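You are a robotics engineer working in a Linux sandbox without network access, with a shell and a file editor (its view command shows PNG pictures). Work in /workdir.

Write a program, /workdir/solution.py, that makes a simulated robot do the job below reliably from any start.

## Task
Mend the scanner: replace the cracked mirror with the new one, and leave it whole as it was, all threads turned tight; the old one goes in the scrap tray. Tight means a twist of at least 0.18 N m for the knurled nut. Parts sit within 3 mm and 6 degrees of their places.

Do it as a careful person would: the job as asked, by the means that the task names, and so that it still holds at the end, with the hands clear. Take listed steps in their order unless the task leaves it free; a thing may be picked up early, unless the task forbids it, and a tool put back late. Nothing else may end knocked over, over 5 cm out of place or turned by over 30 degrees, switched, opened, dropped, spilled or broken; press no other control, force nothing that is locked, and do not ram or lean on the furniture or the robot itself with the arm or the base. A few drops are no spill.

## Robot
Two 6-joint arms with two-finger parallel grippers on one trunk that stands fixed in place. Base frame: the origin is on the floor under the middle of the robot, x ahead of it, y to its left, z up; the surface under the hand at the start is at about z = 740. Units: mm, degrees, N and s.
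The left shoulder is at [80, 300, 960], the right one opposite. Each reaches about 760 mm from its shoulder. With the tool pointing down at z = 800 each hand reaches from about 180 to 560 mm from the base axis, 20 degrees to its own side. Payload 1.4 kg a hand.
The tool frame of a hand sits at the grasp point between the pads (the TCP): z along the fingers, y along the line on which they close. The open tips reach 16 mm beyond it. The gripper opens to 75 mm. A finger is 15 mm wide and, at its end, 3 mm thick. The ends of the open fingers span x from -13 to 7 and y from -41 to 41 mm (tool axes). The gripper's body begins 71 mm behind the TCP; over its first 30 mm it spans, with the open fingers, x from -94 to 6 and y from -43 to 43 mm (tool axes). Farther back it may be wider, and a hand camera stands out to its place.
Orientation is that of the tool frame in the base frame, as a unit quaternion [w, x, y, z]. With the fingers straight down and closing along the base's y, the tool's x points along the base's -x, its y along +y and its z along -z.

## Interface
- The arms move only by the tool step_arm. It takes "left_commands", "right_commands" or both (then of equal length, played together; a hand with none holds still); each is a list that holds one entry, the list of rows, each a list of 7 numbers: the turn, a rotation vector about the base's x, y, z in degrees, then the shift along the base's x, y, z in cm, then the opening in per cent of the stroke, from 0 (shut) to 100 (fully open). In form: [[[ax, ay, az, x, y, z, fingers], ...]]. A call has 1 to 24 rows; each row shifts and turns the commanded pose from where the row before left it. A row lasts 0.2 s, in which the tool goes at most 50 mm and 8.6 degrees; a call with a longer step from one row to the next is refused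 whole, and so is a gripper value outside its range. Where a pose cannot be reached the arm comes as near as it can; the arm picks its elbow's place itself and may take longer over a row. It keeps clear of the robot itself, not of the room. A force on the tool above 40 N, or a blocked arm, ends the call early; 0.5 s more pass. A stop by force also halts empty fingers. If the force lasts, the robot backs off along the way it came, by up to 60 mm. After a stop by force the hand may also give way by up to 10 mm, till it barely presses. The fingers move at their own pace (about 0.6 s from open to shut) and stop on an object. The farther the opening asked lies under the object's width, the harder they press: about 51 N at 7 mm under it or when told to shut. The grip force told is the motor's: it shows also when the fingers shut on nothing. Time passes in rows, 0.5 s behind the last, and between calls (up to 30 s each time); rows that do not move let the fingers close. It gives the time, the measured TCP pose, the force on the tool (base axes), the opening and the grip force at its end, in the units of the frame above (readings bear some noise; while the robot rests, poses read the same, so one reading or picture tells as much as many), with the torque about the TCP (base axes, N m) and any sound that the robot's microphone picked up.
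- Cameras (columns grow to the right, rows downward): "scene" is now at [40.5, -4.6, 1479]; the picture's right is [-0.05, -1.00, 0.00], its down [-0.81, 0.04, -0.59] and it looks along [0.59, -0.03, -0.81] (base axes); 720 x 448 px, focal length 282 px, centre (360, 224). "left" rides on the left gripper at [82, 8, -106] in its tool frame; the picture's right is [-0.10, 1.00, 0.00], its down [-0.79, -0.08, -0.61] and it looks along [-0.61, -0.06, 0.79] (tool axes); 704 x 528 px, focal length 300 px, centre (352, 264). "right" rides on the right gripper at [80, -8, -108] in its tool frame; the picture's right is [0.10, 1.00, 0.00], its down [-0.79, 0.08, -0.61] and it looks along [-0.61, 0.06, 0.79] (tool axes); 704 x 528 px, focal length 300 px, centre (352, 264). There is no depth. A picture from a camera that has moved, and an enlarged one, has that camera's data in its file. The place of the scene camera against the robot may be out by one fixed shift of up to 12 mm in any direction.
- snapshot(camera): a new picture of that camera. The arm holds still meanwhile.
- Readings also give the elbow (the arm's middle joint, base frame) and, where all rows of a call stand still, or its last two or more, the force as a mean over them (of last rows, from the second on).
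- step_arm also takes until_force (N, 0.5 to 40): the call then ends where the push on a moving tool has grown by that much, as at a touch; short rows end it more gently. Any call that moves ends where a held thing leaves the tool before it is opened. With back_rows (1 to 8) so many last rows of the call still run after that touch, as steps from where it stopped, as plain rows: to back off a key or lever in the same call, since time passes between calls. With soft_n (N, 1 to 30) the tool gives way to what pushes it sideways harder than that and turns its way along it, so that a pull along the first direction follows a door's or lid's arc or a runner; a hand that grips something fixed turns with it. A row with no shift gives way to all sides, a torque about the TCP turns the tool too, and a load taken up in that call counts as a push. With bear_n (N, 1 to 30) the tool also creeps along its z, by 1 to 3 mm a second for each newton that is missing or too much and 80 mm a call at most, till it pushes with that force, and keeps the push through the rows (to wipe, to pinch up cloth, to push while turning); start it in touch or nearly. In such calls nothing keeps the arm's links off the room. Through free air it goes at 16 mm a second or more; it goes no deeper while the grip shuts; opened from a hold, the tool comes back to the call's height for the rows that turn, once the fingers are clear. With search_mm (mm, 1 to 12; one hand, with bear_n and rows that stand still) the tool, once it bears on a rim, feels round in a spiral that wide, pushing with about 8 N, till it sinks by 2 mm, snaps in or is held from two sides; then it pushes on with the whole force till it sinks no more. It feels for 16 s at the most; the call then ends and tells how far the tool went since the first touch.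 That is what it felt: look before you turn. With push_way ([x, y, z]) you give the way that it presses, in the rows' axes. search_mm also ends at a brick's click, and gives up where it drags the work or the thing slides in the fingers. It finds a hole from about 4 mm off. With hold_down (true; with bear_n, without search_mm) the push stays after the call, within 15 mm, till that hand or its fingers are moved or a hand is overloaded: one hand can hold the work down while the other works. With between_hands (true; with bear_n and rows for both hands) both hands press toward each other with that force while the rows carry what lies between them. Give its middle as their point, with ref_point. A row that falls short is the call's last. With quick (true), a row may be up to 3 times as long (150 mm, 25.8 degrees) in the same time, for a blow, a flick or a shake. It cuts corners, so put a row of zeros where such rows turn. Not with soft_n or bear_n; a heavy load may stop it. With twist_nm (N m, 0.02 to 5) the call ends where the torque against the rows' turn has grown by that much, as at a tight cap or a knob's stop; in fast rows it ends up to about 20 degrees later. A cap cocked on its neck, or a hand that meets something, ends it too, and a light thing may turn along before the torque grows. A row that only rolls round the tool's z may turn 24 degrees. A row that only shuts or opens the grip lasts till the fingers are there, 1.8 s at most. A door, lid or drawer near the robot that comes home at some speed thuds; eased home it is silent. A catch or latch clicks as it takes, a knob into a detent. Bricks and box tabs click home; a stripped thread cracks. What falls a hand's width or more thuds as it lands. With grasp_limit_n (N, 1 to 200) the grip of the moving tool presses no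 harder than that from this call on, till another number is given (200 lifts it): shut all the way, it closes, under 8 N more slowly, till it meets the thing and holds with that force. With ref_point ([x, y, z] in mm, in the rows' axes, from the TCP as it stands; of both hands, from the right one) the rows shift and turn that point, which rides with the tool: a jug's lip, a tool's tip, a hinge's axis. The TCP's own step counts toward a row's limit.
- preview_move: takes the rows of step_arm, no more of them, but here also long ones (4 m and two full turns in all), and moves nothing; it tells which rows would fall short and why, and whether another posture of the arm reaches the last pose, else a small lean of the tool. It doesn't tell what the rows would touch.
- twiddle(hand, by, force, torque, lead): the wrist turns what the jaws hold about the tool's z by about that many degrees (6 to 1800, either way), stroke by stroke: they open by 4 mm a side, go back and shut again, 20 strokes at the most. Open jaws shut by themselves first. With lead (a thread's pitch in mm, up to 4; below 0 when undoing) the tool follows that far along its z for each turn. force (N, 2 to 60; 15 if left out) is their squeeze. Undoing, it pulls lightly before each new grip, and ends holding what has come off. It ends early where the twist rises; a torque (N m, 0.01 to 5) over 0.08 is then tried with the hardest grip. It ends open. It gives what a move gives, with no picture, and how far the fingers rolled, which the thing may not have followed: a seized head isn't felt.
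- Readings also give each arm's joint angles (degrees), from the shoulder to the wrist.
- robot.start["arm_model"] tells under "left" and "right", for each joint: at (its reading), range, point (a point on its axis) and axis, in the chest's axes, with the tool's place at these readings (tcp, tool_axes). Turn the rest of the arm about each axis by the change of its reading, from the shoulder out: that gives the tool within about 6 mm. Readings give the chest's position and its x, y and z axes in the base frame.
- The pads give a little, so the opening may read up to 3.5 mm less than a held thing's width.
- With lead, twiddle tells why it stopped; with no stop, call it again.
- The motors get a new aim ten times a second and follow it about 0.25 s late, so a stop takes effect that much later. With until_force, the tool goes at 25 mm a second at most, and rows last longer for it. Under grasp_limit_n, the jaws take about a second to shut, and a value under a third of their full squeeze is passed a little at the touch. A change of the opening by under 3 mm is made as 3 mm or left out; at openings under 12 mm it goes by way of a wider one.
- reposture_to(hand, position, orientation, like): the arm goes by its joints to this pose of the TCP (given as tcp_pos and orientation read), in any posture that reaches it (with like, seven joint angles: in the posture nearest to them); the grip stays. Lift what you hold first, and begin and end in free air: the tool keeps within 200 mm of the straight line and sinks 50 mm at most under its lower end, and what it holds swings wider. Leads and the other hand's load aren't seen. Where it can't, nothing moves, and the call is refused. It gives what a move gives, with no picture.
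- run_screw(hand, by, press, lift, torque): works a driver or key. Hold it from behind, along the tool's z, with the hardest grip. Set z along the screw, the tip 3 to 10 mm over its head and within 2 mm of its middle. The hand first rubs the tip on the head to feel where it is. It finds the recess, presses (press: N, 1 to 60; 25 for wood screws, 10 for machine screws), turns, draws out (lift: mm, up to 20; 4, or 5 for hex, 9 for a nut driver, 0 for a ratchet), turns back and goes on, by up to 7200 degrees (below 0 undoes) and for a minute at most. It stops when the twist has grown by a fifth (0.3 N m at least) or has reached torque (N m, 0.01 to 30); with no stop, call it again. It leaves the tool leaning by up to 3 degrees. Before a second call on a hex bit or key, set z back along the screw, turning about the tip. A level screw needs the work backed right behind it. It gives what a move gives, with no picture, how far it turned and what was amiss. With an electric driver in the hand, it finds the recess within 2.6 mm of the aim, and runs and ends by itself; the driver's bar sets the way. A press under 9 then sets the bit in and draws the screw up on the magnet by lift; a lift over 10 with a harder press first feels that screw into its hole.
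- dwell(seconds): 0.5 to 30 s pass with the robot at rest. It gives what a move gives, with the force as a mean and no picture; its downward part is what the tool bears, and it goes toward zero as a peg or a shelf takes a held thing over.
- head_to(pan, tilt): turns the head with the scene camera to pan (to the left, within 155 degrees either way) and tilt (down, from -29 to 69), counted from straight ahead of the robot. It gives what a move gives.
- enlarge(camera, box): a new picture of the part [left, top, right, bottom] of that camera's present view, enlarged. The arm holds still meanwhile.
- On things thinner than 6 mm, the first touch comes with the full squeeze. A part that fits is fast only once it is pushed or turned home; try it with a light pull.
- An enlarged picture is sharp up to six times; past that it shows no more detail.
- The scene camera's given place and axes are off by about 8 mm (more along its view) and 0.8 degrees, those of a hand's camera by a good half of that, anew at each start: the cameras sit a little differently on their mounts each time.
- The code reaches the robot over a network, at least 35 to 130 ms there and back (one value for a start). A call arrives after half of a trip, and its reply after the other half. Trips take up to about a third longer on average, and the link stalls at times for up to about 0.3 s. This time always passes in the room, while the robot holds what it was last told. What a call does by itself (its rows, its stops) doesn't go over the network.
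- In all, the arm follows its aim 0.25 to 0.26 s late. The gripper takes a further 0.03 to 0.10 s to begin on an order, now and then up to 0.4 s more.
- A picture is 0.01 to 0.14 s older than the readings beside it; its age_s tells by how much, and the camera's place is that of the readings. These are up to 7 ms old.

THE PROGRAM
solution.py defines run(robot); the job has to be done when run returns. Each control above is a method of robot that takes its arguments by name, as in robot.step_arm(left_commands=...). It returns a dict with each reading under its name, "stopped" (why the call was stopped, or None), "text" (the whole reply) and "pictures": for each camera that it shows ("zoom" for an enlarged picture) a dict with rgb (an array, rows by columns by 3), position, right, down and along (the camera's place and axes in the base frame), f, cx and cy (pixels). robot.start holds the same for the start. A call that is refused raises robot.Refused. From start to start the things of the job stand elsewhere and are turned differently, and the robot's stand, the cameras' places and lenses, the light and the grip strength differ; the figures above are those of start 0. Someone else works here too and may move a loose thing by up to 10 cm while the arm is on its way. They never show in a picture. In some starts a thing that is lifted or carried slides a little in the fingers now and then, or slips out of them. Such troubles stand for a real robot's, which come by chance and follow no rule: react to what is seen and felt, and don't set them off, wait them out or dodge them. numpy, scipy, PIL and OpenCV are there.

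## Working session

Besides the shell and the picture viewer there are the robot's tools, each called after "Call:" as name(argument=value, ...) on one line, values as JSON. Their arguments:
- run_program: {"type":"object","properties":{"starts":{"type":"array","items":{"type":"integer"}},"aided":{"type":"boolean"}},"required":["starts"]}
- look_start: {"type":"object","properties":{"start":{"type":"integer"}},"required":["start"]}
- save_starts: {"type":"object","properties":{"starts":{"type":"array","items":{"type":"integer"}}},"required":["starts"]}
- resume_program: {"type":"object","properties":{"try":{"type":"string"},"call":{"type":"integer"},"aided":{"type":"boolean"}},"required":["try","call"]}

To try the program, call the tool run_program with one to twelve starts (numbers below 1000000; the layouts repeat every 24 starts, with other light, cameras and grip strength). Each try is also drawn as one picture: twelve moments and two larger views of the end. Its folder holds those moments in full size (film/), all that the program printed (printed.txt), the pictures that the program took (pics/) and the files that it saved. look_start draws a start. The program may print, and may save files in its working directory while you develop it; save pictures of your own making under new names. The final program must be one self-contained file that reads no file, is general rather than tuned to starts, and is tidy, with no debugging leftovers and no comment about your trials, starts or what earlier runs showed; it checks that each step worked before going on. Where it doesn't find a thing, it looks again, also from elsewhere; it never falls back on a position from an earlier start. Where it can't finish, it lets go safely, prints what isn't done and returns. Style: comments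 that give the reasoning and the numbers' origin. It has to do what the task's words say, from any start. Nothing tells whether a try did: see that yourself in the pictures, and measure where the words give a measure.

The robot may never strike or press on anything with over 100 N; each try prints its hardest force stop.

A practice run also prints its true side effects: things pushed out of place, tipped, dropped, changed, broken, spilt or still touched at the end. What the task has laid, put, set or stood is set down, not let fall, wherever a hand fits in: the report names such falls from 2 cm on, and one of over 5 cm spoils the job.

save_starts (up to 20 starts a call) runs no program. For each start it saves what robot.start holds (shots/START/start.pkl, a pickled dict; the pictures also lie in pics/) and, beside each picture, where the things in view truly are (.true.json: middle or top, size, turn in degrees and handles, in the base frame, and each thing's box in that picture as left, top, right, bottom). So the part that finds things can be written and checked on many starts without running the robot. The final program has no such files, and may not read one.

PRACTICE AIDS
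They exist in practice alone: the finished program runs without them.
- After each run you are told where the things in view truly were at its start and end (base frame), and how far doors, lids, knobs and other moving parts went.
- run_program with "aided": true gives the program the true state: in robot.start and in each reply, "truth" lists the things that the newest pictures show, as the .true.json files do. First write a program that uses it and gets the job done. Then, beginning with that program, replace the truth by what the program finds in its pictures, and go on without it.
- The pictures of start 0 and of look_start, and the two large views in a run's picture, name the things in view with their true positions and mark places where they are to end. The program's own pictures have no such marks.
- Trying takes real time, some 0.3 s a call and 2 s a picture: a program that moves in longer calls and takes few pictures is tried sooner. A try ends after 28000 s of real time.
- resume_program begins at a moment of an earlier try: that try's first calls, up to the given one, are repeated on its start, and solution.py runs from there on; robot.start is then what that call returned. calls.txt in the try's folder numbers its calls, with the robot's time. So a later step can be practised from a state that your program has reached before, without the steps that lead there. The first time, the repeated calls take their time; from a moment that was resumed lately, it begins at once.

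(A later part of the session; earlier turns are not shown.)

Call:
run_program(starts=[96,97,98,99,100,101,102,103,104,105,106,107], aided=true)

```text
start 96: the program ran to its end; ended at 684 s after 334 calls; force stops 0; side effects: none; picture: runs/039_start96/film.png
truly, at the start (base frame, mm): scanner body middle [504.0, -289.0, 800.0], turned -83.0 degrees; mirror middle [650.0, -280.0, 764.0], turned 129.0 degrees; light shield middle [504.0, -289.0, 795.0], turned -83.0 degrees; scanner window middle [504.0, -289.0, 812.0], turned -83.0 degrees; laser head middle [504.0, -289.0, 854.0], turned -83.0 degrees; knurled nut middle [498.0, -238.0, 854.0], turned -83.0 degrees; knurled nut middle [511.0, -341.0, 854.0], turned -83.0 degrees; cracked mirror middle [504.0, -289.0, 810.0], turned -83.0 degrees; scan scrap top [562.0, -98.0, 744.0], turned -106.0 degrees
truly, at the end (base frame, mm): scanner body middle [504.0, -289.0, 800.0], turned -83.0 degrees; mirror middle [650.0, -280.0, 764.0], turned 129.0 degrees; light shield middle [504.0, -289.0, 795.0], turned -83.0 degrees; scanner window middle [504.0, -289.0, 812.0], turned -83.0 degrees; laser head middle [504.0, -289.0, 854.0], turned -83.0 degrees; knurled nut middle [424.0, -176.0, 747.0], turned 12.0 degrees; knurled nut middle [391.0, -593.0, 747.0], turned -47.0 degrees; cracked mirror middle [504.0, -289.0, 810.0], turned -83.0 degrees; scan scrap top [562.0, -98.0, 744.0], turned -106.0 degrees
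While trying to take a nut off: TEST DROP of the nut at [-95.  22.].
While trying to take a nut off: no hand can get at the nut.
While trying to take a nut off: no hand can get at the nut.
While trying to take a nut off: no hand can get at the nut.
While trying to take a nut off: no hand can get at the nut.
While trying to take a nut off: no hand can get at the nut.
While trying to take a nut off: no hand can get at the nut.
While trying to take a nut off: no hand can get at the nut.
Not done: take a nut off; take the laser head off; take the window off; take the light shield off; see which way the mirror faces; put the cracked mirror in the scrap tray; fit the new mirror; fit the light shield; fit the window; fit the laser head; put a nut on and turn it tight; put a nut on and turn it tight.
calls 334 t 683.7

start 97: the program ran to its end; ended at 1579 s after 899 calls; force stops 0; side effects: none; picture: runs/039_start97/film.png
truly, at the start (base frame, mm): scanner body middle [495.0, -231.0, 800.0], turned -82.0 degrees; mirror middle [653.0, -197.0, 764.0], turned -175.0 degrees; light shield middle [495.0, -231.0, 795.0], turned -82.0 degrees; scanner window middle [495.0, -231.0, 812.0], turned -82.0 degrees; laser head middle [495.0, -231.0, 854.0], turned -82.0 degrees; knurled nut middle [487.0, -179.0, 854.0], turned -82.0 degrees; knurled nut middle [502.0, -282.0, 854.0], turned -82.0 degrees; cracked mirror middle [495.0, -231.0, 810.0], turned -82.0 degrees; scan scrap top [526.0, -19.0, 744.0], turned 65.0 degrees; scrap tray middle [526.0, -19.0, 755.0], turned 65.0 degrees
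truly, at the end (base frame, mm): scanner body middle [494.0, -231.0, 800.0], turned -82.0 degrees; mirror middle [494.0, -231.0, 810.0], turned -81.0 degrees; light shield middle [494.0, -231.0, 795.0], turned -70.0 degrees; scanner window middle [494.0, -231.0, 812.0], turned -86.0 degrees; laser head middle [495.0, -231.0, 854.0], turned -82.0 degrees; knurled nut middle [487.0, -179.0, 854.0], turned -36.0 degrees; knurled nut middle [502.0, -282.0, 854.0], turned -36.0 degrees; cracked mirror middle [529.0, -17.0, 768.0], turned -35.0 degrees; scan scrap top [526.0, -19.0, 744.0], turned 65.0 degrees
While trying to take the light shield off: TEST DROP of the light shield at [139. 125.].
While trying to put the cracked mirror in the scrap tray: TEST DROP of the cracked mirror at [138.  32.].
A nut is tight: the twist read 0.38 N m.
A nut is tight: the twist read 0.37 N m.
The scanner is mended.
calls 899 t 1579.5

start 98: the program ran to its end; ended at 1507 s after 842 calls; force stops 0; side effects: none; picture: runs/039_start98/film.png
truly, at the start (base frame, mm): scanner body middle [450.0, -145.0, 800.0], turned -102.0 degrees; mirror middle [603.0, -217.0, 764.0], turned 120.0 degrees; light shield middle [450.0, -145.0, 795.0], turned -102.0 degrees; scanner window middle [450.0, -145.0, 812.0], turned -102.0 degrees; laser head middle [450.0, -145.0, 854.0], turned -102.0 degrees; knurled nut middle [461.0, -94.0, 854.0], turned -102.0 degrees; knurled nut middle [439.0, -196.0, 854.0], turned -102.0 degrees; cracked mirror middle [450.0, -145.0, 810.0], turned -102.0 degrees; scan scrap top [499.0, 52.0, 744.0], turned -57.0 degrees; scrap tray middle [499.0, 52.0, 755.0], turned -57.0 degrees
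truly, at the end (base frame, mm): scanner body middle [450.0, -145.0, 800.0], turned -102.0 degrees; mirror middle [450.0, -145.0, 810.0], turned -102.0 degrees; light shield middle [450.0, -144.0, 795.0], turned -101.0 degrees; scanner window middle [450.0, -145.0, 812.0], turned -101.0 degrees; laser head middle [451.0, -145.0, 854.0], turned -102.0 degrees; knurled nut middle [461.0, -94.0, 854.0], turned -71.0 degrees; knurled nut middle [439.0, -195.0, 854.0], turned -150.0 degrees; cracked mirror middle [504.0, 55.0, 768.0], turned -147.0 degrees; scan scrap top [499.0, 53.0, 744.0], turned -57.0 degrees
While trying to take the window off: TEST DROP of the window at [121. 103.].
While trying to put the cracked mirror in the scrap tray: the right hand was stopped: out of reach.
While trying to fit the new mirror: TEST DROP of the new mirror at [-246.    5.].
A nut is tight: the twist read 0.38 N m.
A nut is tight: the twist read 0.38 N m.
The scanner is mended.
calls 842 t 1507.5

start 99: the program ran to its end; ended at 2229 s after 1122 calls; force stops 0; side effects: none; picture: runs/039_start99/film.png
truly, at the start (base frame, mm): scanner body middle [537.0, -282.0, 800.0], turned -125.0 degrees; mirror middle [576.0, -426.0, 764.0], turned 16.0 degrees; light shield middle [537.0, -282.0, 795.0], turned -125.0 degrees; scanner window middle [537.0, -282.0, 812.0], turned -125.0 degrees; laser head middle [537.0, -282.0, 854.0], turned -125.0 degrees; knurled nut middle [566.0, -239.0, 854.0], turned -125.0 degrees; knurled nut middle [507.0, -325.0, 854.0], turned -125.0 degrees; cracked mirror middle [537.0, -282.0, 810.0], turned -125.0 degrees; scan scrap top [511.0, 47.0, 744.0], turned -86.0 degrees; scrap tray middle [511.0, 47.0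, 755.0], turned -86.0 degrees
truly, at the end (base frame, mm): scanner body middle [537.0, -281.0, 800.0], turned -125.0 degrees; mirror middle [536.0, -281.0, 810.0], turned -125.0 degrees; light shield middle [536.0, -281.0, 795.0], turned -124.0 degrees; scanner window middle [536.0, -281.0, 812.0], turned 62.0 degrees; laser head middle [537.0, -281.0, 854.0], turned -126.0 degrees; knurled nut middle [567.0, -239.0, 854.0], turned 38.0 degrees; knurled nut middle [506.0, -324.0, 854.0], turned -89.0 degrees; cracked mirror middle [516.0, 51.0, 768.0], turned -35.0 degrees; scan scrap top [511.0, 47.0, 744.0], turned -86.0 degrees
While trying to take a nut off: TEST DROP of the nut at [45. 93.].
While trying to take the window off: TEST DROP of the window at [-43. 121.].
While trying to take the window off: the window isn't in the fingers.
While trying to fit the new mirror: the new mirror has been moved.
A nut is tight: the twist read 0.36 N m.
A nut is tight: the twist read 0.36 N m.
The scanner is mended.
calls 1122 t 2229.0

start 100: the program ran to its end; ended at 1810 s after 998 calls; force stops 0; side effects: none; picture: runs/039_start100/film.png
truly, at the start (base frame, mm): scanner body middle [461.0, -65.0, 800.0], turned -95.0 degrees; mirror middle [575.0, -60.0, 764.0], turned -149.0 degrees; light shield middle [461.0, -65.0, 795.0], turned -95.0 degrees; scanner window middle [461.0, -65.0, 812.0], turned -95.0 degrees; laser head middle [461.0, -65.0, 854.0], turned -95.0 degrees; knurled nut middle [465.0, -14.0, 854.0], turned -95.0 degrees; knurled nut middle [456.0, -117.0, 854.0], turned -95.0 degrees; cracked mirror middle [461.0, -65.0, 810.0], turned -95.0 degrees; scan scrap top [552.0, 259.0, 744.0], turned -91.0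 degrees; scrap tray middle [552.0, 259.0, 755.0], turned -91.0 degrees
truly, at the end (base frame, mm): scanner body middle [460.0, -65.0, 800.0], turned -95.0 degrees; mirror middle [460.0, -65.0, 810.0], turned -96.0 degrees; light shield middle [461.0, -64.0, 795.0], turned -102.0 degrees; scanner window middle [461.0, -65.0, 812.0], turned -54.0 degrees; laser head middle [460.0, -65.0, 854.0], turned -96.0 degrees; knurled nut middle [465.0, -13.0, 854.0], turned -92.0 degrees; knurled nut middle [455.0, -117.0, 854.0], turned -59.0 degrees; cracked mirror middle [538.0, 260.0, 768.0], turned 9.0 degrees; scan scrap top [552.0, 259.0, 744.0], turned -91.0 degrees
While trying to take the window off: TEST DROP of the window at [-54. 124.].
While trying to fit the light shield: TEST DROP of the light shield at [-2.  1.].
A nut is tight: the twist read 0.36 N m.
A nut is tight: the twist read 0.38 N m.
The scanner is mended.
calls 998 t 1810.1

start 101: the program ran to its end; ended at 2287 s after 1218 calls; force stops 0; side effects: none; picture: runs/039_start101/film.png
truly, at the start (base frame, mm): scanner body middle [487.0, 30.0, 800.0], turned -178.0 degrees; light shield middle [487.0, 30.0, 795.0], turned -178.0 degrees; scanner window middle [487.0, 30.0, 812.0], turned -178.0 degrees; laser head middle [487.0, 30.0, 854.0], turned -178.0 degrees; knurled nut middle [539.0, 32.0, 854.0], turned -178.0 degrees; knurled nut middle [435.0, 29.0, 854.0], turned -178.0 degrees; cracked mirror middle [487.0, 30.0, 810.0], turned -178.0 degrees; scan scrap top [607.0, 251.0, 744.0], turned -64.0 degrees; scrap tray middle [607.0, 251.0, 755.0], turned -64.0 degrees
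truly, at the end (base frame, mm): scanner body middle [487.0, 34.0, 800.0], turned -175.0 degrees; mirror middle [487.0, 33.0, 810.0], turned -175.0 degrees; light shield middle [487.0, 33.0, 795.0], turned -175.0 degrees; scanner window middle [487.0, 33.0, 812.0], turned 105.0 degrees; laser head middle [487.0, 33.0, 854.0], turned -175.0 degrees; knurled nut middle [539.0, 38.0, 854.0], turned -123.0 degrees; knurled nut middle [435.0, 29.0, 854.0], turned 178.0 degrees; cracked mirror middle [614.0, 250.0, 768.0], turned -45.0 degrees; scan scrap top [607.0, 251.0, 744.0], turned -64.0 degrees
While trying to take the window off: TEST DROP of the window at [-29. 304.].
While trying to fit the new mirror: TEST DROP of the new mirror at [-35. -37.].
While trying to fit the new mirror: the hand has no room to fit the new mirror.
A nut is tight: the twist read 0.37 N m.
A nut is tight: the twist read 0.44 N m.
The scanner is mended.
calls 1218 t 2286.5

start 102: the program ran to its end; ended at 1171 s after 376 calls; force stops 0; side effects: none; picture: runs/039_start102/film.png
truly, at the start (base frame, mm): scanner body middle [464.0, -395.0, 800.0], turned -168.0 degrees; mirror middle [430.0, -524.0, 764.0], turned 161.0 degrees; light shield middle [464.0, -395.0, 795.0], turned -168.0 degrees; scanner window middle [464.0, -395.0, 812.0], turned -168.0 degrees; laser head middle [464.0, -395.0, 854.0], turned -168.0 degrees; knurled nut middle [514.0, -385.0, 854.0], turned -168.0 degrees; knurled nut middle [413.0, -406.0, 854.0], turned -168.0 degrees; cracked mirror middle [464.0, -395.0, 810.0], turned -168.0 degrees; scan scrap top [429.0, -161.0, 744.0], turned -65.0 degrees; scrap tray middle [429.0, -161.0, 755.0], turned -65.0 degrees
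truly, at the end (base frame, mm): scanner body middle [464.0, -395.0, 800.0], turned -168.0 degrees; mirror middle [430.0, -524.0, 764.0], turned 161.0 degrees; light shield middle [464.0, -395.0, 795.0], turned -168.0 degrees; scanner window middle [464.0, -395.0, 812.0], turned -168.0 degrees; laser head middle [464.0, -395.0, 854.0], turned -168.0 degrees; knurled nut middle [513.0, 122.0, 754.0], turned 105.0 degrees; knurled nut middle [413.0, -406.0, 854.0], turned -168.0 degrees; scan scrap top [429.0, -161.0, 744.0], turned -65.0 degrees; scrap tray middle [429.0, -161.0, 755.0], turned -65.0 degrees; leaflet middle [683.0, -245.0, 873.0], turned -90.0 degrees
While trying to take a nut off: TEST DROP of the nut at [50. 40.].
While trying to take a nut off: the right hand was stopped: out of reach.
too many looks
stopped at step 99
calls 376 t 1171.3

start 103: the program ran to its end; ended at 1731 s after 902 calls; force stops 0; side effects: none; picture: runs/039_start103/film.png
truly, at the start (base frame, mm): scanner body middle [488.0, -70.0, 800.0], turned -22.0 degrees; mirror middle [474.0, -222.0, 764.0], turned -27.0 degrees; light shield middle [488.0, -70.0, 795.0], turned -22.0 degrees; scanner window middle [488.0, -70.0, 812.0], turned -22.0 degrees; laser head middle [488.0, -70.0, 854.0], turned -22.0 degrees; knurled nut middle [440.0, -50.0, 854.0], turned -22.0 degrees; knurled nut middle [536.0, -89.0, 854.0], turned -22.0 degrees; cracked mirror middle [488.0, -70.0, 810.0], turned -22.0 degrees; scan scrap top [538.0, 96.0, 744.0], turned -81.0 degrees; scrap tray middle [538.0, 96.0, 755.0], turned -81.0 degrees
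truly, at the end (base frame, mm): scanner body middle [488.0, -70.0, 800.0], turned -23.0 degrees; mirror middle [488.0, -71.0, 810.0], turned -22.0 degrees; light shield middle [488.0, -71.0, 795.0], turned -21.0 degrees; scanner window middle [488.0, -71.0, 812.0], turned 77.0 degrees; laser head middle [488.0, -71.0, 854.0], turned -23.0 degrees; knurled nut middle [440.0, -50.0, 854.0], turned 20.0 degrees; knurled nut middle [536.0, -90.0, 854.0], turned 75.0 degrees; cracked mirror middle [545.0, 101.0, 768.0], turned -29.0 degrees; scan scrap top [538.0, 96.0, 744.0], turned -81.0 degrees
While trying to take the laser head off: TEST DROP of the laser head at [-26. 297.].
While trying to take the window off: TEST DROP of the window at [142. -40.].
A nut is tight: the twist read 0.36 N m.
A nut is tight: the twist read 0.37 N m.
The scanner is mended.
calls 902 t 1731.4

start 104: the program ran to its end; ended at 1884 s after 846 calls; force stops 0; side effects: none; picture: runs/039_start104/film.png
truly, at the start (base frame, mm): scanner body middle [467.0, -108.0, 800.0], turned -25.0 degrees; mirror middle [439.0, -379.0, 764.0], turned -60.0 degrees; light shield middle [467.0, -108.0, 795.0], turned -25.0 degrees; scanner window middle [467.0, -108.0, 812.0], turned -25.0 degrees; laser head middle [467.0, -108.0, 854.0], turned -25.0 degrees; knurled nut middle [420.0, -86.0, 854.0], turned -25.0 degrees; knurled nut middle [514.0, -130.0, 854.0], turned -25.0 degrees; cracked mirror middle [467.0, -108.0, 810.0], turned -25.0 degrees; scan scrap top [427.0, 132.0, 744.0], turned -120.0 degrees; scrap tray middle [427.0, 132.0, 755.0], turned -120.0 degrees
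truly, at the end (base frame, mm): scanner body middle [466.0, -109.0, 800.0], turned -25.0 degrees; mirror middle [466.0, -109.0, 810.0], turned -26.0 degrees; light shield middle [467.0, -108.0, 795.0], turned -51.0 degrees; scanner window middle [467.0, -108.0, 812.0], turned -69.0 degrees; laser head middle [473.0, -95.0, 866.0], turned -25.0 degrees; knurled nut middle [352.0, -50.0, 747.0], turned 93.0 degrees; knurled nut middle [456.0, -214.0, 747.0], turned -63.0 degrees; cracked mirror middle [432.0, 136.0, 768.0], turned 0.0 degrees; scan scrap top [427.0, 132.0, 744.0], turned -120.0 degrees; magnifying glass middle [780.0, 240.0, 749.0], turned -85.0 degrees; scrap tray middle [427.0, 132.0, 755.0], turned -120.0 degrees
While trying to take the laser head off: TEST DROP of the laser head at [ 68. 165.].
While trying to put the cracked mirror in the scrap tray: the cracked mirror meets something over the table.
While trying to put the cracked mirror in the scrap tray: the cracked mirror meets something over the table.
While trying to put the cracked mirror in the scrap tray: the right hand was stopped: out of reach.
While trying to put the cracked mirror in the scrap tray: the right hand was stopped: out of reach.
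While trying to put the cracked mirror in the scrap tray: the right hand was stopped: out of reach.
While trying to fit the light shield: the light shield isn't seen.
While trying to fit the laser head: TEST DROP of the laser head at [ 0. -2.].
too many looks
stopped at step 99
calls 846 t 1883.8

start 105: the program ran to its end; ended at 1648 s after 898 calls; force stops 0; side effects: none; picture: runs/039_start105/film.png
truly, at the start (base frame, mm): scanner body middle [382.0, -205.0, 800.0], turned -58.0 degrees; mirror middle [575.0, -216.0, 764.0], turned 86.0 degrees; light shield middle [382.0, -205.0, 795.0], turned -58.0 degrees; scanner window middle [382.0, -205.0, 812.0], turned -58.0 degrees; laser head middle [382.0, -205.0, 854.0], turned -58.0 degrees; knurled nut middle [355.0, -160.0, 854.0], turned -58.0 degrees; knurled nut middle [410.0, -249.0, 854.0], turned -58.0 degrees; cracked mirror middle [382.0, -205.0, 810.0], turned -58.0 degrees; scan scrap top [478.0, -15.0, 744.0], turned -112.0 degrees; scrap tray middle [478.0, -15.0, 755.0], turned -112.0 degrees
truly, at the end (base frame, mm): scanner body middle [382.0, -205.0, 800.0], turned -58.0 degrees; light shield middle [382.0, -206.0, 795.0], turned -95.0 degrees; scanner window middle [382.0, -206.0, 812.0], turned -49.0 degrees; laser head middle [382.0, -206.0, 854.0], turned -59.0 degrees; knurled nut middle [355.0, -161.0, 854.0], turned -25.0 degrees; knurled nut middle [410.0, -250.0, 854.0], turned -8.0 degrees; cracked mirror middle [480.0, -12.0, 768.0], turned -71.0 degrees; scan scrap top [479.0, -15.0, 744.0], turned -112.0 degrees
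While trying to take the light shield off: TEST DROP of the light shield at [154.  16.].
While trying to take the light shield off: the light shield has been moved.
While trying to take the light shield off: the light shield isn't seen.
While trying to put the cracked mirror in the scrap tray: TEST DROP of the cracked mirror at [ 112. -187.].
A nut is tight: the twist read 0.36 N m.
A nut is tight: the twist read 0.36 N m.
The scanner is mended.
calls 898 t 1648.0

start 106: the program ran to its end; ended at 1552 s after 886 calls; force stops 0; side effects: none; picture: runs/039_start106/film.png
truly, at the start (base frame, mm): scanner body middle [377.0, -111.0, 800.0], turned -137.0 degrees; mirror middle [583.0, -148.0, 764.0], turned -54.0 degrees; light shield middle [377.0, -111.0, 795.0], turned -137.0 degrees; scanner window middle [377.0, -111.0, 812.0], turned -137.0 degrees; laser head middle [377.0, -111.0, 854.0], turned -137.0 degrees; knurled nut middle [415.0, -75.0, 854.0], turned -137.0 degrees; knurled nut middle [339.0, -146.0, 854.0], turned -137.0 degrees; cracked mirror middle [377.0, -111.0, 810.0], turned -137.0 degrees; scan scrap top [458.0, 92.0, 744.0], turned 104.0 degrees; scrap tray middle [458.0, 92.0, 755.0], turned 104.0 degrees
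truly, at the end (base frame, mm): scanner body middle [377.0, -111.0, 800.0], turned -137.0 degrees; mirror middle [377.0, -111.0, 810.0], turned -136.0 degrees; light shield middle [376.0, -111.0, 795.0], turned -132.0 degrees; scanner window middle [377.0, -111.0, 812.0], turned 58.0 degrees; laser head middle [377.0, -111.0, 854.0], turned -137.0 degrees; knurled nut middle [415.0, -75.0, 854.0], turned -89.0 degrees; knurled nut middle [339.0, -146.0, 854.0], turned -100.0 degrees; cracked mirror middle [457.0, 88.0, 768.0], turned 167.0 degrees; scan scrap top [458.0, 91.0, 744.0], turned 104.0 degrees
While trying to take the window off: TEST DROP of the window at [-64. -68.].
A nut is tight: the twist read 0.38 N m.
A nut is tight: the twist read 0.34 N m.
The scanner is mended.
calls 886 t 1551.5

start 107: the program ran to its end; ended at 944 s after 559 calls; force stops 1, the hardest at 43 N; side effects: none; picture: runs/039_start107/film.png
truly, at the start (base frame, mm): scanner body middle [506.0, -284.0, 800.0], turned -119.0 degrees; mirror middle [342.0, -141.0, 764.0], turned -120.0 degrees; light shield middle [506.0, -284.0, 795.0], turned -119.0 degrees; scanner window middle [506.0, -284.0, 812.0], turned -119.0 degrees; laser head middle [506.0, -284.0, 854.0], turned -119.0 degrees; knurled nut middle [531.0, -238.0, 854.0], turned -119.0 degrees; knurled nut middle [480.0, -329.0, 854.0], turned -119.0 degrees; cracked mirror middle [506.0, -284.0, 810.0], turned -119.0 degrees; scan scrap top [516.0, 6.0, 744.0], turned 2.0 degrees; scrap tray middle [516.0, 6.0, 755.0], turned 2.0 degrees
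truly, at the end (base frame, mm): scanner body middle [506.0, -284.0, 800.0], turned -119.0 degrees; mirror middle [506.0, -283.0, 810.0], turned -119.0 degrees; light shield middle [506.0, -314.0, 814.0], turned -142.0 degrees; scanner window middle [364.0, -285.0, 766.0], turned -118.0 degrees; laser head middle [337.0, -434.0, 756.0], turned -150.0 degrees; knurled nut middle [467.0, -151.0, 747.0], turned 29.0 degrees; knurled nut middle [455.0, -403.0, 747.0], turned -164.0 degrees; cracked mirror middle [520.0, 11.0, 768.0], turned -58.0 degrees; scan scrap top [516.0, 6.0, 744.0], turned 2.0 degrees
While trying to put the cracked mirror in the scrap tray: the cracked mirror has been moved.
While trying to fit the light shield: TEST DROP of the light shield at [-1.  1.].
While trying to fit the light shield: no hand can get at the light shield.
While trying to fit the light shield: no hand can get at the light shield.
While trying to fit the light shield: no hand can get at the light shield.
While trying to fit the light shield: no hand can get at the light shield.
While trying to fit the light shield: the right hand was stopped: stopped in row 8 (right hand): the force on the tool passed its limit at 43 N (the readings are from after the stop); the commanded pose is now the measured one.
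While trying to fit the light shield: no hand can get at the light shield.
While trying to fit the light shield: no hand can get at the light shield.
Not done: fit the light shield; fit the window; fit the laser head; put a nut on and turn it tight; put a nut on and turn it tight.
calls 559 t 944.0
```

```bash
cd /workdir && wc -l src/*.py && ls
```

```text
   99 src/10_geometry.py
   88 src/20_shapes.py
  192 src/30_vision.py
   65 src/35_table.py
  263 src/40_arm.py
  161 src/50_planning.py
  413 src/60_bench.py
  444 src/70_job.py
   19 src/90_run.py
 1744 total
__pycache__
build.sh
dev
pics
runs
shots
solution.py
src
start0
```

```bash
cd /workdir && cat src/70_job.py
```

```text
# ---------------------------------------------------------------- the job

SQUEEZE = 5.5     # an opening this far under a part's width grips it with 35 N
THREAD = 6.0      # a nut runs this far on its stud, at 1 mm a turn, and then rests on the thread's start
SNUG = 0.27       # the twist asked of the torque stop: half as much again as the task's 0.18 N m
TIGHT = 0.36      # the twist to be read, friction (0.1 at most) included; at 0.5 the scanner turns on the table


class Job(Bench):

    # ---- choosing grips and places

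    def merits(self, part, T):
        merits = grip_merits(self.arms, part, T, self.blocks(part, min(TABLE, T[2, 3])))
        # Over a post, a camera that looks away from the scanner's middle sees little of it.
        out = (inv(T) @ self.survey.body())[:2, 3] / -POST
        away = np.maximum(out @ [np.cos(np.radians(YAWS)), np.sin(np.radians(YAWS))], 0) * (norm(out) < 1.1)
        return merits * np.where(merits > 0, 1 - 0.8 * away, 1)

    def preferred(self, merits):
        """A change of arms takes long, so the busy one is kept while it has room enough."""
        return merits * np.where(merits > 0, [[[1 if arm is self.busy else 0.3]] for arm in self.arms], 1)

    def free(self, part, points):
        """Which places on the table are free for a part. The room round them is for the fingers; the
        new mirror gets more, since a hand may have to lean far to take it."""
        keep = distances(points, self.blocks(part)[1:])[0].min(1) > part.radius + 45
        for other, room in ((self.new, 110), (self.tray, 100)):
            if other is not part and other.on == "table":
                keep &= norm(points - other.T[:3, 3], axis=1) > part.radius + room
        return keep

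    def spots(self, part, *near):
        """Free places on the table, the handiest first."""
        points = self.map.place(np.argwhere(self.map.room()[::5, ::5] > part.radius + 25) * 5)
        points = points[self.free(part, points)]
        reach = np.array([norm((points - arm.base)[:, :2], axis=1) for arm in self.arms])
        cost = 0
        for T in near:
            i = self.arms.index(self.busy) if len(near) == 1 else np.argmin([norm(T[:3, 3] - a.base) for a in self.arms])
            cost = cost + norm(points - T[:3, 3], axis=1) + 5 * np.maximum(abs(reach[i] - 360) - 70, 0)
        while np.isfinite(cost).any():
            p = points[cost.argmin()]
            cost[norm(points - p, axis=1) < 40] = np.inf
            yield upright(*p)

    def plan(self, part, goal, turns):
        """Arm, lean, the hand's yaw against the part's, and the pose at which to put the part down:
        the goal, or else a place on the table from which a new grip, or the other arm, reaches it.
        With no goal, any free place will do. The last value tells whether that ends the move."""
        start = self.place(part)
        here = self.preferred(self.merits(part, start))
        enough = min(0, here.max() - 0.01)   # where it stands, a tight grip is better than none
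        if part.tipped or enough < -0.5:
            return self.rescue(part)
        here = np.where(here > enough, np.maximum(here, 0.01), here)
        if goal is not None:
            there = self.merits(part, goal)
            merit, i, lean, yaw, turn = common_grip(here, there, turns)
            if merit > 0:
                return self.arms[i], lean, yaw, goal @ upright(0, 0, 0, turn), True
        for _, spot in zip(range(12), self.spots(part, *[start] + [goal] * (goal is not None))):
            between, options = self.merits(part, spot), []
            for turn in YAWS:
                merit, i, lean, yaw, _ = common_grip(here, between, (turn,))
                if goal is not None:
                    merit = min(merit, common_grip(np.roll(between, -turn // 10, 2), there, turns)[0])
                options.append((merit, i, lean, yaw, turn))
            merit, i, lean, yaw, turn = max(options)
            if merit > 0:
                return self.arms[i], lean, yaw, spot @ upright(0, 0, 0, turn), goal is None
        return self.rescue(part)

    def rescue(self, part):
        """As plan, with no place chosen yet, for a part that has fallen over or into a corner. It is
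        taken with the hand leant one way, to be put down with the hand leant the other way. The table
        leaves room for 40 degrees each; from there the part topples upright, or is taken again."""
        T, options = self.place(part), []
        blocks = self.blocks(part, min(TABLE, T[2, 3]))
        yaws = (0, 180) if part.tipped and len(part.turns) <= 2 else YAWS
        for arm, lean, yaw in product(self.arms, range(-55, 56, 5), yaws):
            G = part.grip(T, yaw, lean)
            room = way_room(arm, part, G)
            if room > 0.3:
                room = min(room, *(hand_room(P, part.width + PLAY, blocks) for P in (G, part.clear_of(G))))
                closed = apply(inv(T) @ G, fingers(part.width + 4))
                if room > 0.1 and min(solid.distance(closed) for solid in part.model) > 1:
                    tilt = max(abs(lean_of(inv(T @ part.lie) @ G)) - 40, 0)
                    cost = tilt + 60 * max(1 - room, 0) - 2 * min(room, 3) + 8 * (arm is not self.busy)
                    options.append((cost, arm, lean, yaw))
        if not options:
            raise Trouble(f"no hand can get at the {part.name}")
        return *min(options, key=lambda option: option[0])[1:], None, False

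    # ---- taking and putting

    def descend(self, arm, G, heights, mm=10):
        """Down in stages, each of which also takes out what friction has left of the last."""
        for height in heights:
            self.go(arm, raised(G, height), mm=mm, until_force=22 if mm <= 4 else None)

    def pick(self, arm, part, lean, yaw):
        """Take a part that has just been looked at, and lift it clear of its guides."""
        planned, arm.opening = self.place(part), part.width + PLAY
        self.travel(arm, part.clear_of(part.grip(planned, yaw, lean)))
        if part.on == "scanner" and not self.sight_body(arm):
            raise Trouble("the scanner isn't seen")
        self.expect(part, planned)
        self.go(arm, part.clear_of(part.grip(self.place(part), yaw, lean)), mm=20)
        if not (self.sight(arm, part) if part.on == "table" else self.sight_body(arm)):
            raise Trouble(f"the {part.name} isn't seen")
        self.expect(part, planned)
        G = part.grip(self.place(part), yaw, lean)
        arm.settle(part.clear_of(G), 0.8)
        for share in (0.2, 0):
            self.go(arm, part.clear_of(G, share), mm=8)
        arm.settle(G, 0.7)
        arm.grip(part.width - SQUEEZE)
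        self.lift(arm, part, G)

    def expect(self, part, planned):
        if norm(gap(planned, self.place(part))[[0, 1, 5]]) > 12:
            raise Trouble(f"the {part.name} has been moved")

    def lift(self, arm, part, G):
        if not self.holds(arm, part):
            raise Trouble(f"the fingers have missed the {part.name}")
        seat = part.T if part.on == "scanner" else None
        part.T, part.on = inv(G) @ self.place(part), arm
        self.go(arm, raised(G, 10), mm=4)
        if seat is not None:
            found = self.fit_body(arm)
            if found is None or (arm.camera @ found.T @ seat)[2, 3] - DECK - seat[2, 3] > 4:
                self.go(arm, G, mm=4)
                self.release(arm, part, "scanner", seat)
                raise Trouble(f"the {part.name} doesn't seem to come away from the scanner")
            for height in np.arange(part.guide + 10, 16, -15)[::-1]:
                self.go(arm, raised(G, height), mm=5)
        self.sight_held(arm, part)

    def release(self, arm, part, on, T):
        """Let go of a part that has come to stand at T, and draw the hand clear of it."""
        part.on, part.T = on, T
        arm.grip(part.width + PLAY)
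        self.go(arm, part.clear_of(arm.tool), mm=10)

    def fits(self, arm, part, T, least):
        """Whether the hand has room to put its load at T."""
        G, blocks = T @ inv(part.T), self.blocks(floor=apply(T, part.points)[:, 2].min() - 2)
        return arm_room(arm, G) > least and hand_room(G, part.width + PLAY, blocks) > least

    def check_spot(self, arm, part, T):
        """Something may have been put there since the head looked."""
        table = TableMap(arm.picture(), arm.camera)
        hidden = table.shadow(apply(self.place(part), part.points), 12) | ~table.seen
        taken = table.shadow(cylinder(part.radius + 12, 0, 0) + [*T[:2, 3], TABLE]) & ~hidden & ~table.bare
        if taken.sum() > 25:
            self.map.bare &= ~taken
            raise Trouble(f"the place for the {part.name} is taken")

    def set_down(self, arm, part, T, in_tray=False):
        self.travel(arm, T @ inv(part.T))
        self.sight_held(arm, part)
        if in_tray:
            if not (self.sight(arm, self.tray) or self.find(arm, self.tray)):
                raise Trouble("the scrap tray is lost")
            T = upright(*self.tray.T[:2, 3], T[2, 3], yaw_of(T))
            self.travel(arm, T @ inv(part.T))
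        else:
            self.check_spot(arm, part, T)
        if not self.fits(arm, part, T, 0.3):
            raise Trouble(f"the hand has no room to put the {part.name} down")
        self.descend(arm, T @ inv(part.T), [20, 10], 15)
        arm.sink(10, 4)
        if abs(self.place(part)[2, 3] - T[2, 3]) > 8:
            raise Trouble(f"the {part.name} meets something over the table")
        self.release(arm, part, "table", levelled(self.place(part)))
        part.astray = part.tipped or not self.sight(arm, part)

    def park(self, arm, part):
        """Put a held part on any free place that this grip reaches, as nearly upright as the hand can lean."""
        best = lean_of(inv(part.T @ part.lie))
        leans = sorted([best, *range(-70, 71, 5)], key=lambda lean: abs(wrap(lean - best)))
        spots = [spot[:3, 3] for spot in islice(self.spots(part, self.place(part)), 20)]
        for lean, p, roll in product(leans, spots, (0, 35, -35, 70, -70, 95, -95)):
            G = tool_pose(p, bearing(arm, p) + roll, lean)
            points = apply(G @ part.T, part.points)
            G = pose(p - [*points.mean(0)[:2], points[:, 2].min()]) @ G
            if (self.fits(arm, part, G @ part.T, 0.8) and way_room(arm, part, G) > 0.8
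                    and route(arm, G, self.blocks(), self.hang(arm))):
                return self.set_down(arm, part, G @ part.T)
        raise Trouble(f"no place is free for the {part.name}")

    def recover(self):
        """After a mishap: empty the hand, gently, and get it clear of the work."""
        arm = self.busy
        arm.take(self.robot.dwell(seconds=0.5))
        part = self.load(arm)
        if part is not None and self.holds(arm, part):
            return self.park(arm, part)
        if part is not None:
            part.on, part.T, part.astray = "table", self.place(part), True
        arm.grip(max(arm.opening, (arm.width if part is None else part.width) + 6))
        self.go(arm, over(arm.tool, 18), mm=8)

    def withdraw(self):
        """Leave the table with empty hands. A part for which no place is found is lowered where it is."""
        for _ in range(3):
            with suppress(Trouble, self.robot.Refused):
                self.recover()
                return self.stand_aside(self.busy)
        if self.load(self.busy) is not None:
            self.busy.sink(self.place(self.load(self.busy))[2, 3] - TABLE, 4)
        self.busy.grip(min(self.busy.width + PLAY, 75))
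        self.busy.move(over(self.busy.tool, 60), mm=8)

    def insert(self, arm, part, seat, rest=0.0):
        """Lower a held part till it is 'rest' above its seat (a pose in the scanner's frame). It and
        the scanner are measured from the same place, so the errors of arm and camera cancel."""
        def goal():
            return self.survey.body() @ seat @ inv(part.T)

        def height():
            return arm.tool[2, 3] - goal()[2, 3] - rest

        self.travel(arm, goal())
        for attempt in range(4):
            for _ in range(2):
                self.sight_held(arm, part)
                if not self.sight_body(arm):
                    raise Trouble("the scanner isn't seen")
                if not self.fits(arm, part, self.survey.body() @ seat, 0.3):
                    raise Trouble(f"the hand has no room to fit the {part.name}")
                if norm(gap(arm.tool, goal())[[0, 1, 5]]) > 8:
                    self.travel(arm, goal())
                    continue
                self.descend(arm, goal(), [part.guide + 12], 12)
            arm.settle(raised(goal(), part.guide + 12), 0.5)
            self.descend(arm, goal(), [part.guide + 7, part.guide + 3], 5)
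            for push in (5, 9, 9):
                if arm.sink(height(), push):
                    return self.release(arm, part, "scanner", raised(seat, rest))
                if push > 5:
                    arm.feel_in()
            self.go(arm, raised(goal(), part.guide + 12), mm=5)
        raise Trouble(f"the {part.name} won't go into its seat")

    def check_seat(self, arm, part):
        """Look whether a part sits well within the task's 3 mm and 6 degrees of where it was put.
        One view may err, so it is only taken to be wrong when two agree on that."""
        meant, wrong = part.T, []
        for _ in chain([None], self.viewpoints(arm, apply(self.place(part), (0, 0, part.height / 2)))):
            T = self.sight_seated(arm, part, [0.8, 0.8, 2, 1.5, 1.5, 8], lifts=(0, 4)) if self.sight_body(arm) else None
            if T is None:
                continue
            miss = gap(meant, T)
            if norm(miss[:2]) < 2.2 and miss[2] < 1.8 and tilt_of(T) < 3 and (abs(miss[5]) < 3 or part is not self.new):
                return
            wrong.append(miss)
            if len(wrong) == 2:
                part.T = moved(meant, np.mean(wrong, 0))
                raise Trouble(f"the {part.name} doesn't sit right")
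        part.astray = True
        raise Trouble(f"the {part.name} isn't seen in its seat")

    def locate(self, part):
        """Look at a part before taking it, and search for it if it isn't there."""
        if part.astray or not self.find(self.busy, part):
            if part.on == "scanner" and not part.astray:
                raise Trouble("the scanner is lost")
            self.hunt(part)

    def bring(self, part, goal=None):
        """Move a part to "tray", to its "seat", or with no goal to any free place on the table."""
        for _ in range(10):
            self.locate(part)
            if goal is None and part.on == "table" and not part.tipped and self.free(part, part.T[None, :3, 3])[0]:
                return
            T = {None: None, "tray": raised(self.tray.T, 4), "seat": self.survey.body() @ part.seat}[goal]
            body = self.survey.body()
            arm, lean, yaw, T, last = self.plan(part, T, part.turns if goal == "seat" else YAWS)
            if arm is not self.busy:
                self.employ(arm)
                continue
            self.pick(arm, part, lean, yaw)
            if T is None:
                self.park(arm, part)
            elif last and goal == "seat":
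                self.insert(arm, part, inv(body) @ T, THREAD * (part in self.nuts))
                self.check_seat(arm, part)
            else:
                self.set_down(arm, part, T, last and goal == "tray")
            if last and not part.astray:
                return
        raise Trouble(f"the {part.name} can't be brought to its place")

    # ---- the nuts

    def nut_pose(self, nut, lean, yaw):
        return pinching(apply(self.place(nut), (0, 0, nut.pinch)), yaw, lean)

    def reach_nut(self, nut, loosen):
        """Set the open fingers round a nut. Gives the arm, its lean and the ends of a stroke."""
        self.employ(max(self.arms, key=lambda arm: np.diff(self.sweep(arm, nut)[1:]) * (1 + (arm is self.busy))))
        arm = self.busy
        if not self.find(arm, nut):
            raise Trouble("the scanner is lost")
        lean, low, high = self.sweep(arm, nut)
        if high - low < 20:
            raise Trouble("no hand can turn the nut")
        first, last = (low, high) if loosen else (high, low)
        planned, arm.opening = self.place(nut), nut.width + PLAY
        self.travel(arm, self.nut_pose(nut, lean, first))
        if not self.sight_body(arm):
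            raise Trouble("the scanner isn't seen")
        self.expect(nut, planned)
        arm.settle(raised(self.nut_pose(nut, lean, first), 24), 0.8)
        self.descend(arm, self.nut_pose(nut, lean, first), [0], 8)
        return arm, lean, first, last

    def swing(self, arm, nut, lean, last, opening, step, **options):
        """Set the fingers' opening, then turn the hand about the nut to the yaw 'last'."""
        middle = bearing(arm, arm.tool[:3, 3])
        first = middle + wrap(yaw_of(arm.tool) - middle)
        # Only the wrist's roll is light enough to turn by 'step' a row; the other joints get 4 degrees.
        path = [posture(arm.base, self.nut_pose(nut, lean, yaw))[0][:5] for yaw in np.linspace(first, last, 12)]
        rows = max(abs(last - first) / step, abs(np.diff(path, axis=0)).max(1).sum() / 4)
        yaws = np.linspace(first, last, 1 + int(np.clip(np.ceil(rows), 1, 20)))[1:]
        steps = [np.zeros(6)] * 2 + arm.steps_along([self.nut_pose(nut, lean, yaw) for yaw in yaws], 100, 25)
        done = arm.play(steps, [opening] * len(steps), quick=True, **options)
        return done, abs(middle + wrap(yaw_of(arm.tool) - middle) - first)

    def rise_of(self, arm, nut):
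        """Look how far a nut stands above its seat. That also keeps the strokes true to the stud."""
        if not self.sight_body(arm):
            raise Trouble("the scanner isn't seen")
        T = self.sight_seated(arm, nut, [0.2, 0.2, 3, 0.3, 0.3, 0.1], lifts=range(-4, 5, 2))
        return None if T is None else T[2, 3] - nut.seat[2, 3]

    def unscrew(self, nut):
        arm, lean, first, last = self.reach_nut(nut, True)
        turns = nut.T[2, 3] - nut.seat[2, 3]
        for stroke in range(int(12 * 360 / abs(last - first))):
            arm.settle(self.nut_pose(nut, lean, first), 0.8, 2)
            _, angle = self.swing(arm, nut, lean, last, nut.width - (7.5 if stroke == 0 else 4.5), 16)
            turns += angle / 360
            nut.T = raised(nut.seat, min(turns, THREAD))
            self.swing(arm, nut, lean, first, nut.width + PLAY, 23)
            if stroke % 3 == 0 or turns > THREAD + 1:
                rise = self.rise_of(arm, nut)
                if rise is not None and rise < min(turns, THREAD) - 1.2:   # the fingers have slipped on it
                    turns = max(rise, 0)
                if turns > THREAD + 1:
                    return self.go(arm, raised(arm.tool, 24), mm=10)
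        raise Trouble("a nut won't come off")

    def screw(self, nut):
        arm, lean, first, last = self.reach_nut(nut, False)
        turns = THREAD - (nut.T[2, 3] - nut.seat[2, 3])
        for stroke in range(int(12 * 360 / abs(last - first))):
            arm.settle(self.nut_pose(nut, lean, first), 0.8, 2)
            free, angle = self.swing(arm, nut, lean, last, nut.width - 2.5, 16, twist_nm=0.15)
            turns += angle / 360
            nut.T = raised(nut.seat, max(THREAD - turns, 0))
            self.swing(arm, nut, lean, first, nut.width + PLAY, 23)
            if stroke % 3 == 2 or not free or turns > THREAD + 1.5:
                rise = self.rise_of(arm, nut)
                if rise is not None and rise > max(THREAD - turns, 0) + 1.5:
                    turns = max(THREAD - rise, 0)
                elif turns > THREAD - 1.5 and not free or turns > THREAD + 1.5:
                    break
        else:
            raise Trouble("a nut won't run down")
        nut.T = nut.seat
        self.tighten(arm, nut, lean, first, last)

    def tighten(self, arm, nut, lean, first, last):
        """With the hardest grip, since a lighter one slips on the knurl. The torque stop discounts the
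        joints' friction but leaves nothing to read, so the last degrees are turned step by step."""
        for _ in range(20):
            arm.settle(self.nut_pose(nut, lean, first), 0.6)
            arm.grip(0)
            free, angle = self.swing(arm, nut, lean, first - min(30, (first - last) / 2), 0, 2, twist_nm=SNUG)
            twists = [0.0, 0.0]
            while not free and np.mean(twists[-2:]) < TIGHT and len(twists) < 14:
                angle += 2
                step = gap(*(arm.reading_for(self.nut_pose(nut, lean, first - a)) for a in (angle - 2, angle)))
                arm.play([step, np.zeros(6)])
                twists.append(arm.torque[2])
            self.swing(arm, nut, lean, first, nut.width + PLAY, 8)
            self.rise_of(arm, nut)
            twist = np.convolve(twists, [0.5, 0.5]).max()
            if twist > SNUG + 0.03:
                print(f"A nut is tight: the twist read {twist:.2f} N m.")
                return self.go(arm, raised(arm.tool, 24), mm=10)
        raise Trouble("a nut won't tighten")

    def take_nut_off(self, nut):
        if nut.astray:
            self.locate(nut)
        if nut.on == "scanner":
            self.unscrew(nut)
        self.bring(nut)

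    def put_nut_on(self, nut):
        if nut.astray:
            self.locate(nut)
        if nut.on != "scanner" or nut.T[2, 3] - nut.seat[2, 3] > THREAD + 1.8:
            self.bring(nut, "seat")
        self.screw(nut)

    # ---- all of it

    def note_facing(self):
        """The body looks alike from both sides; the cracked mirror shows which way the new one must face."""
        for _ in self.viewpoints(self.busy, self.survey.body()[:3, 3]):
            T = self.sight_seated(self.busy, self.old, [1, 1, 1, 0.3, 0.3, 10], turns=range(0, 360, 30)) \
                if self.sight_body(self.busy) else None
            if T is not None:
                square = 90 * round(yaw_of(T) / 90)
                self.old.T = self.new.seat = upright(0, 0, 0, square if abs(yaw_of(T) - square) < 10 else yaw_of(T))
                return
        raise Trouble("the cracked mirror isn't seen")

    def scrap(self):
        """If the mirror has slipped into the tray where no hand gets at it again, it may stay there."""
        try:
            self.bring(self.old, "tray")
        except Trouble:
            inside = abs((inv(self.tray.T) @ self.place(self.old))[:3, 3]) < (62, 52, 10)
            if self.old.astray or self.old.on != "table" or not inside.all():
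                raise

    def steps(self):
        stack = [self.head, self.window, self.shield]
        steps = [("find the things", self.overview)]
        steps += [("take a nut off", self.take_nut_off, nut) for nut in self.nuts]
        steps += [(f"take the {part.name} off", self.bring, part) for part in stack]
        steps += [("see which way the mirror faces", self.note_facing),
                  ("put the cracked mirror in the scrap tray", self.scrap)]
        steps += [(f"fit the {part.name}", self.bring, part, "seat") for part in [self.new] + stack[::-1]]
        return steps + [("put a nut on and turn it tight", self.put_nut_on, nut) for nut in self.nuts[::-1]]
```

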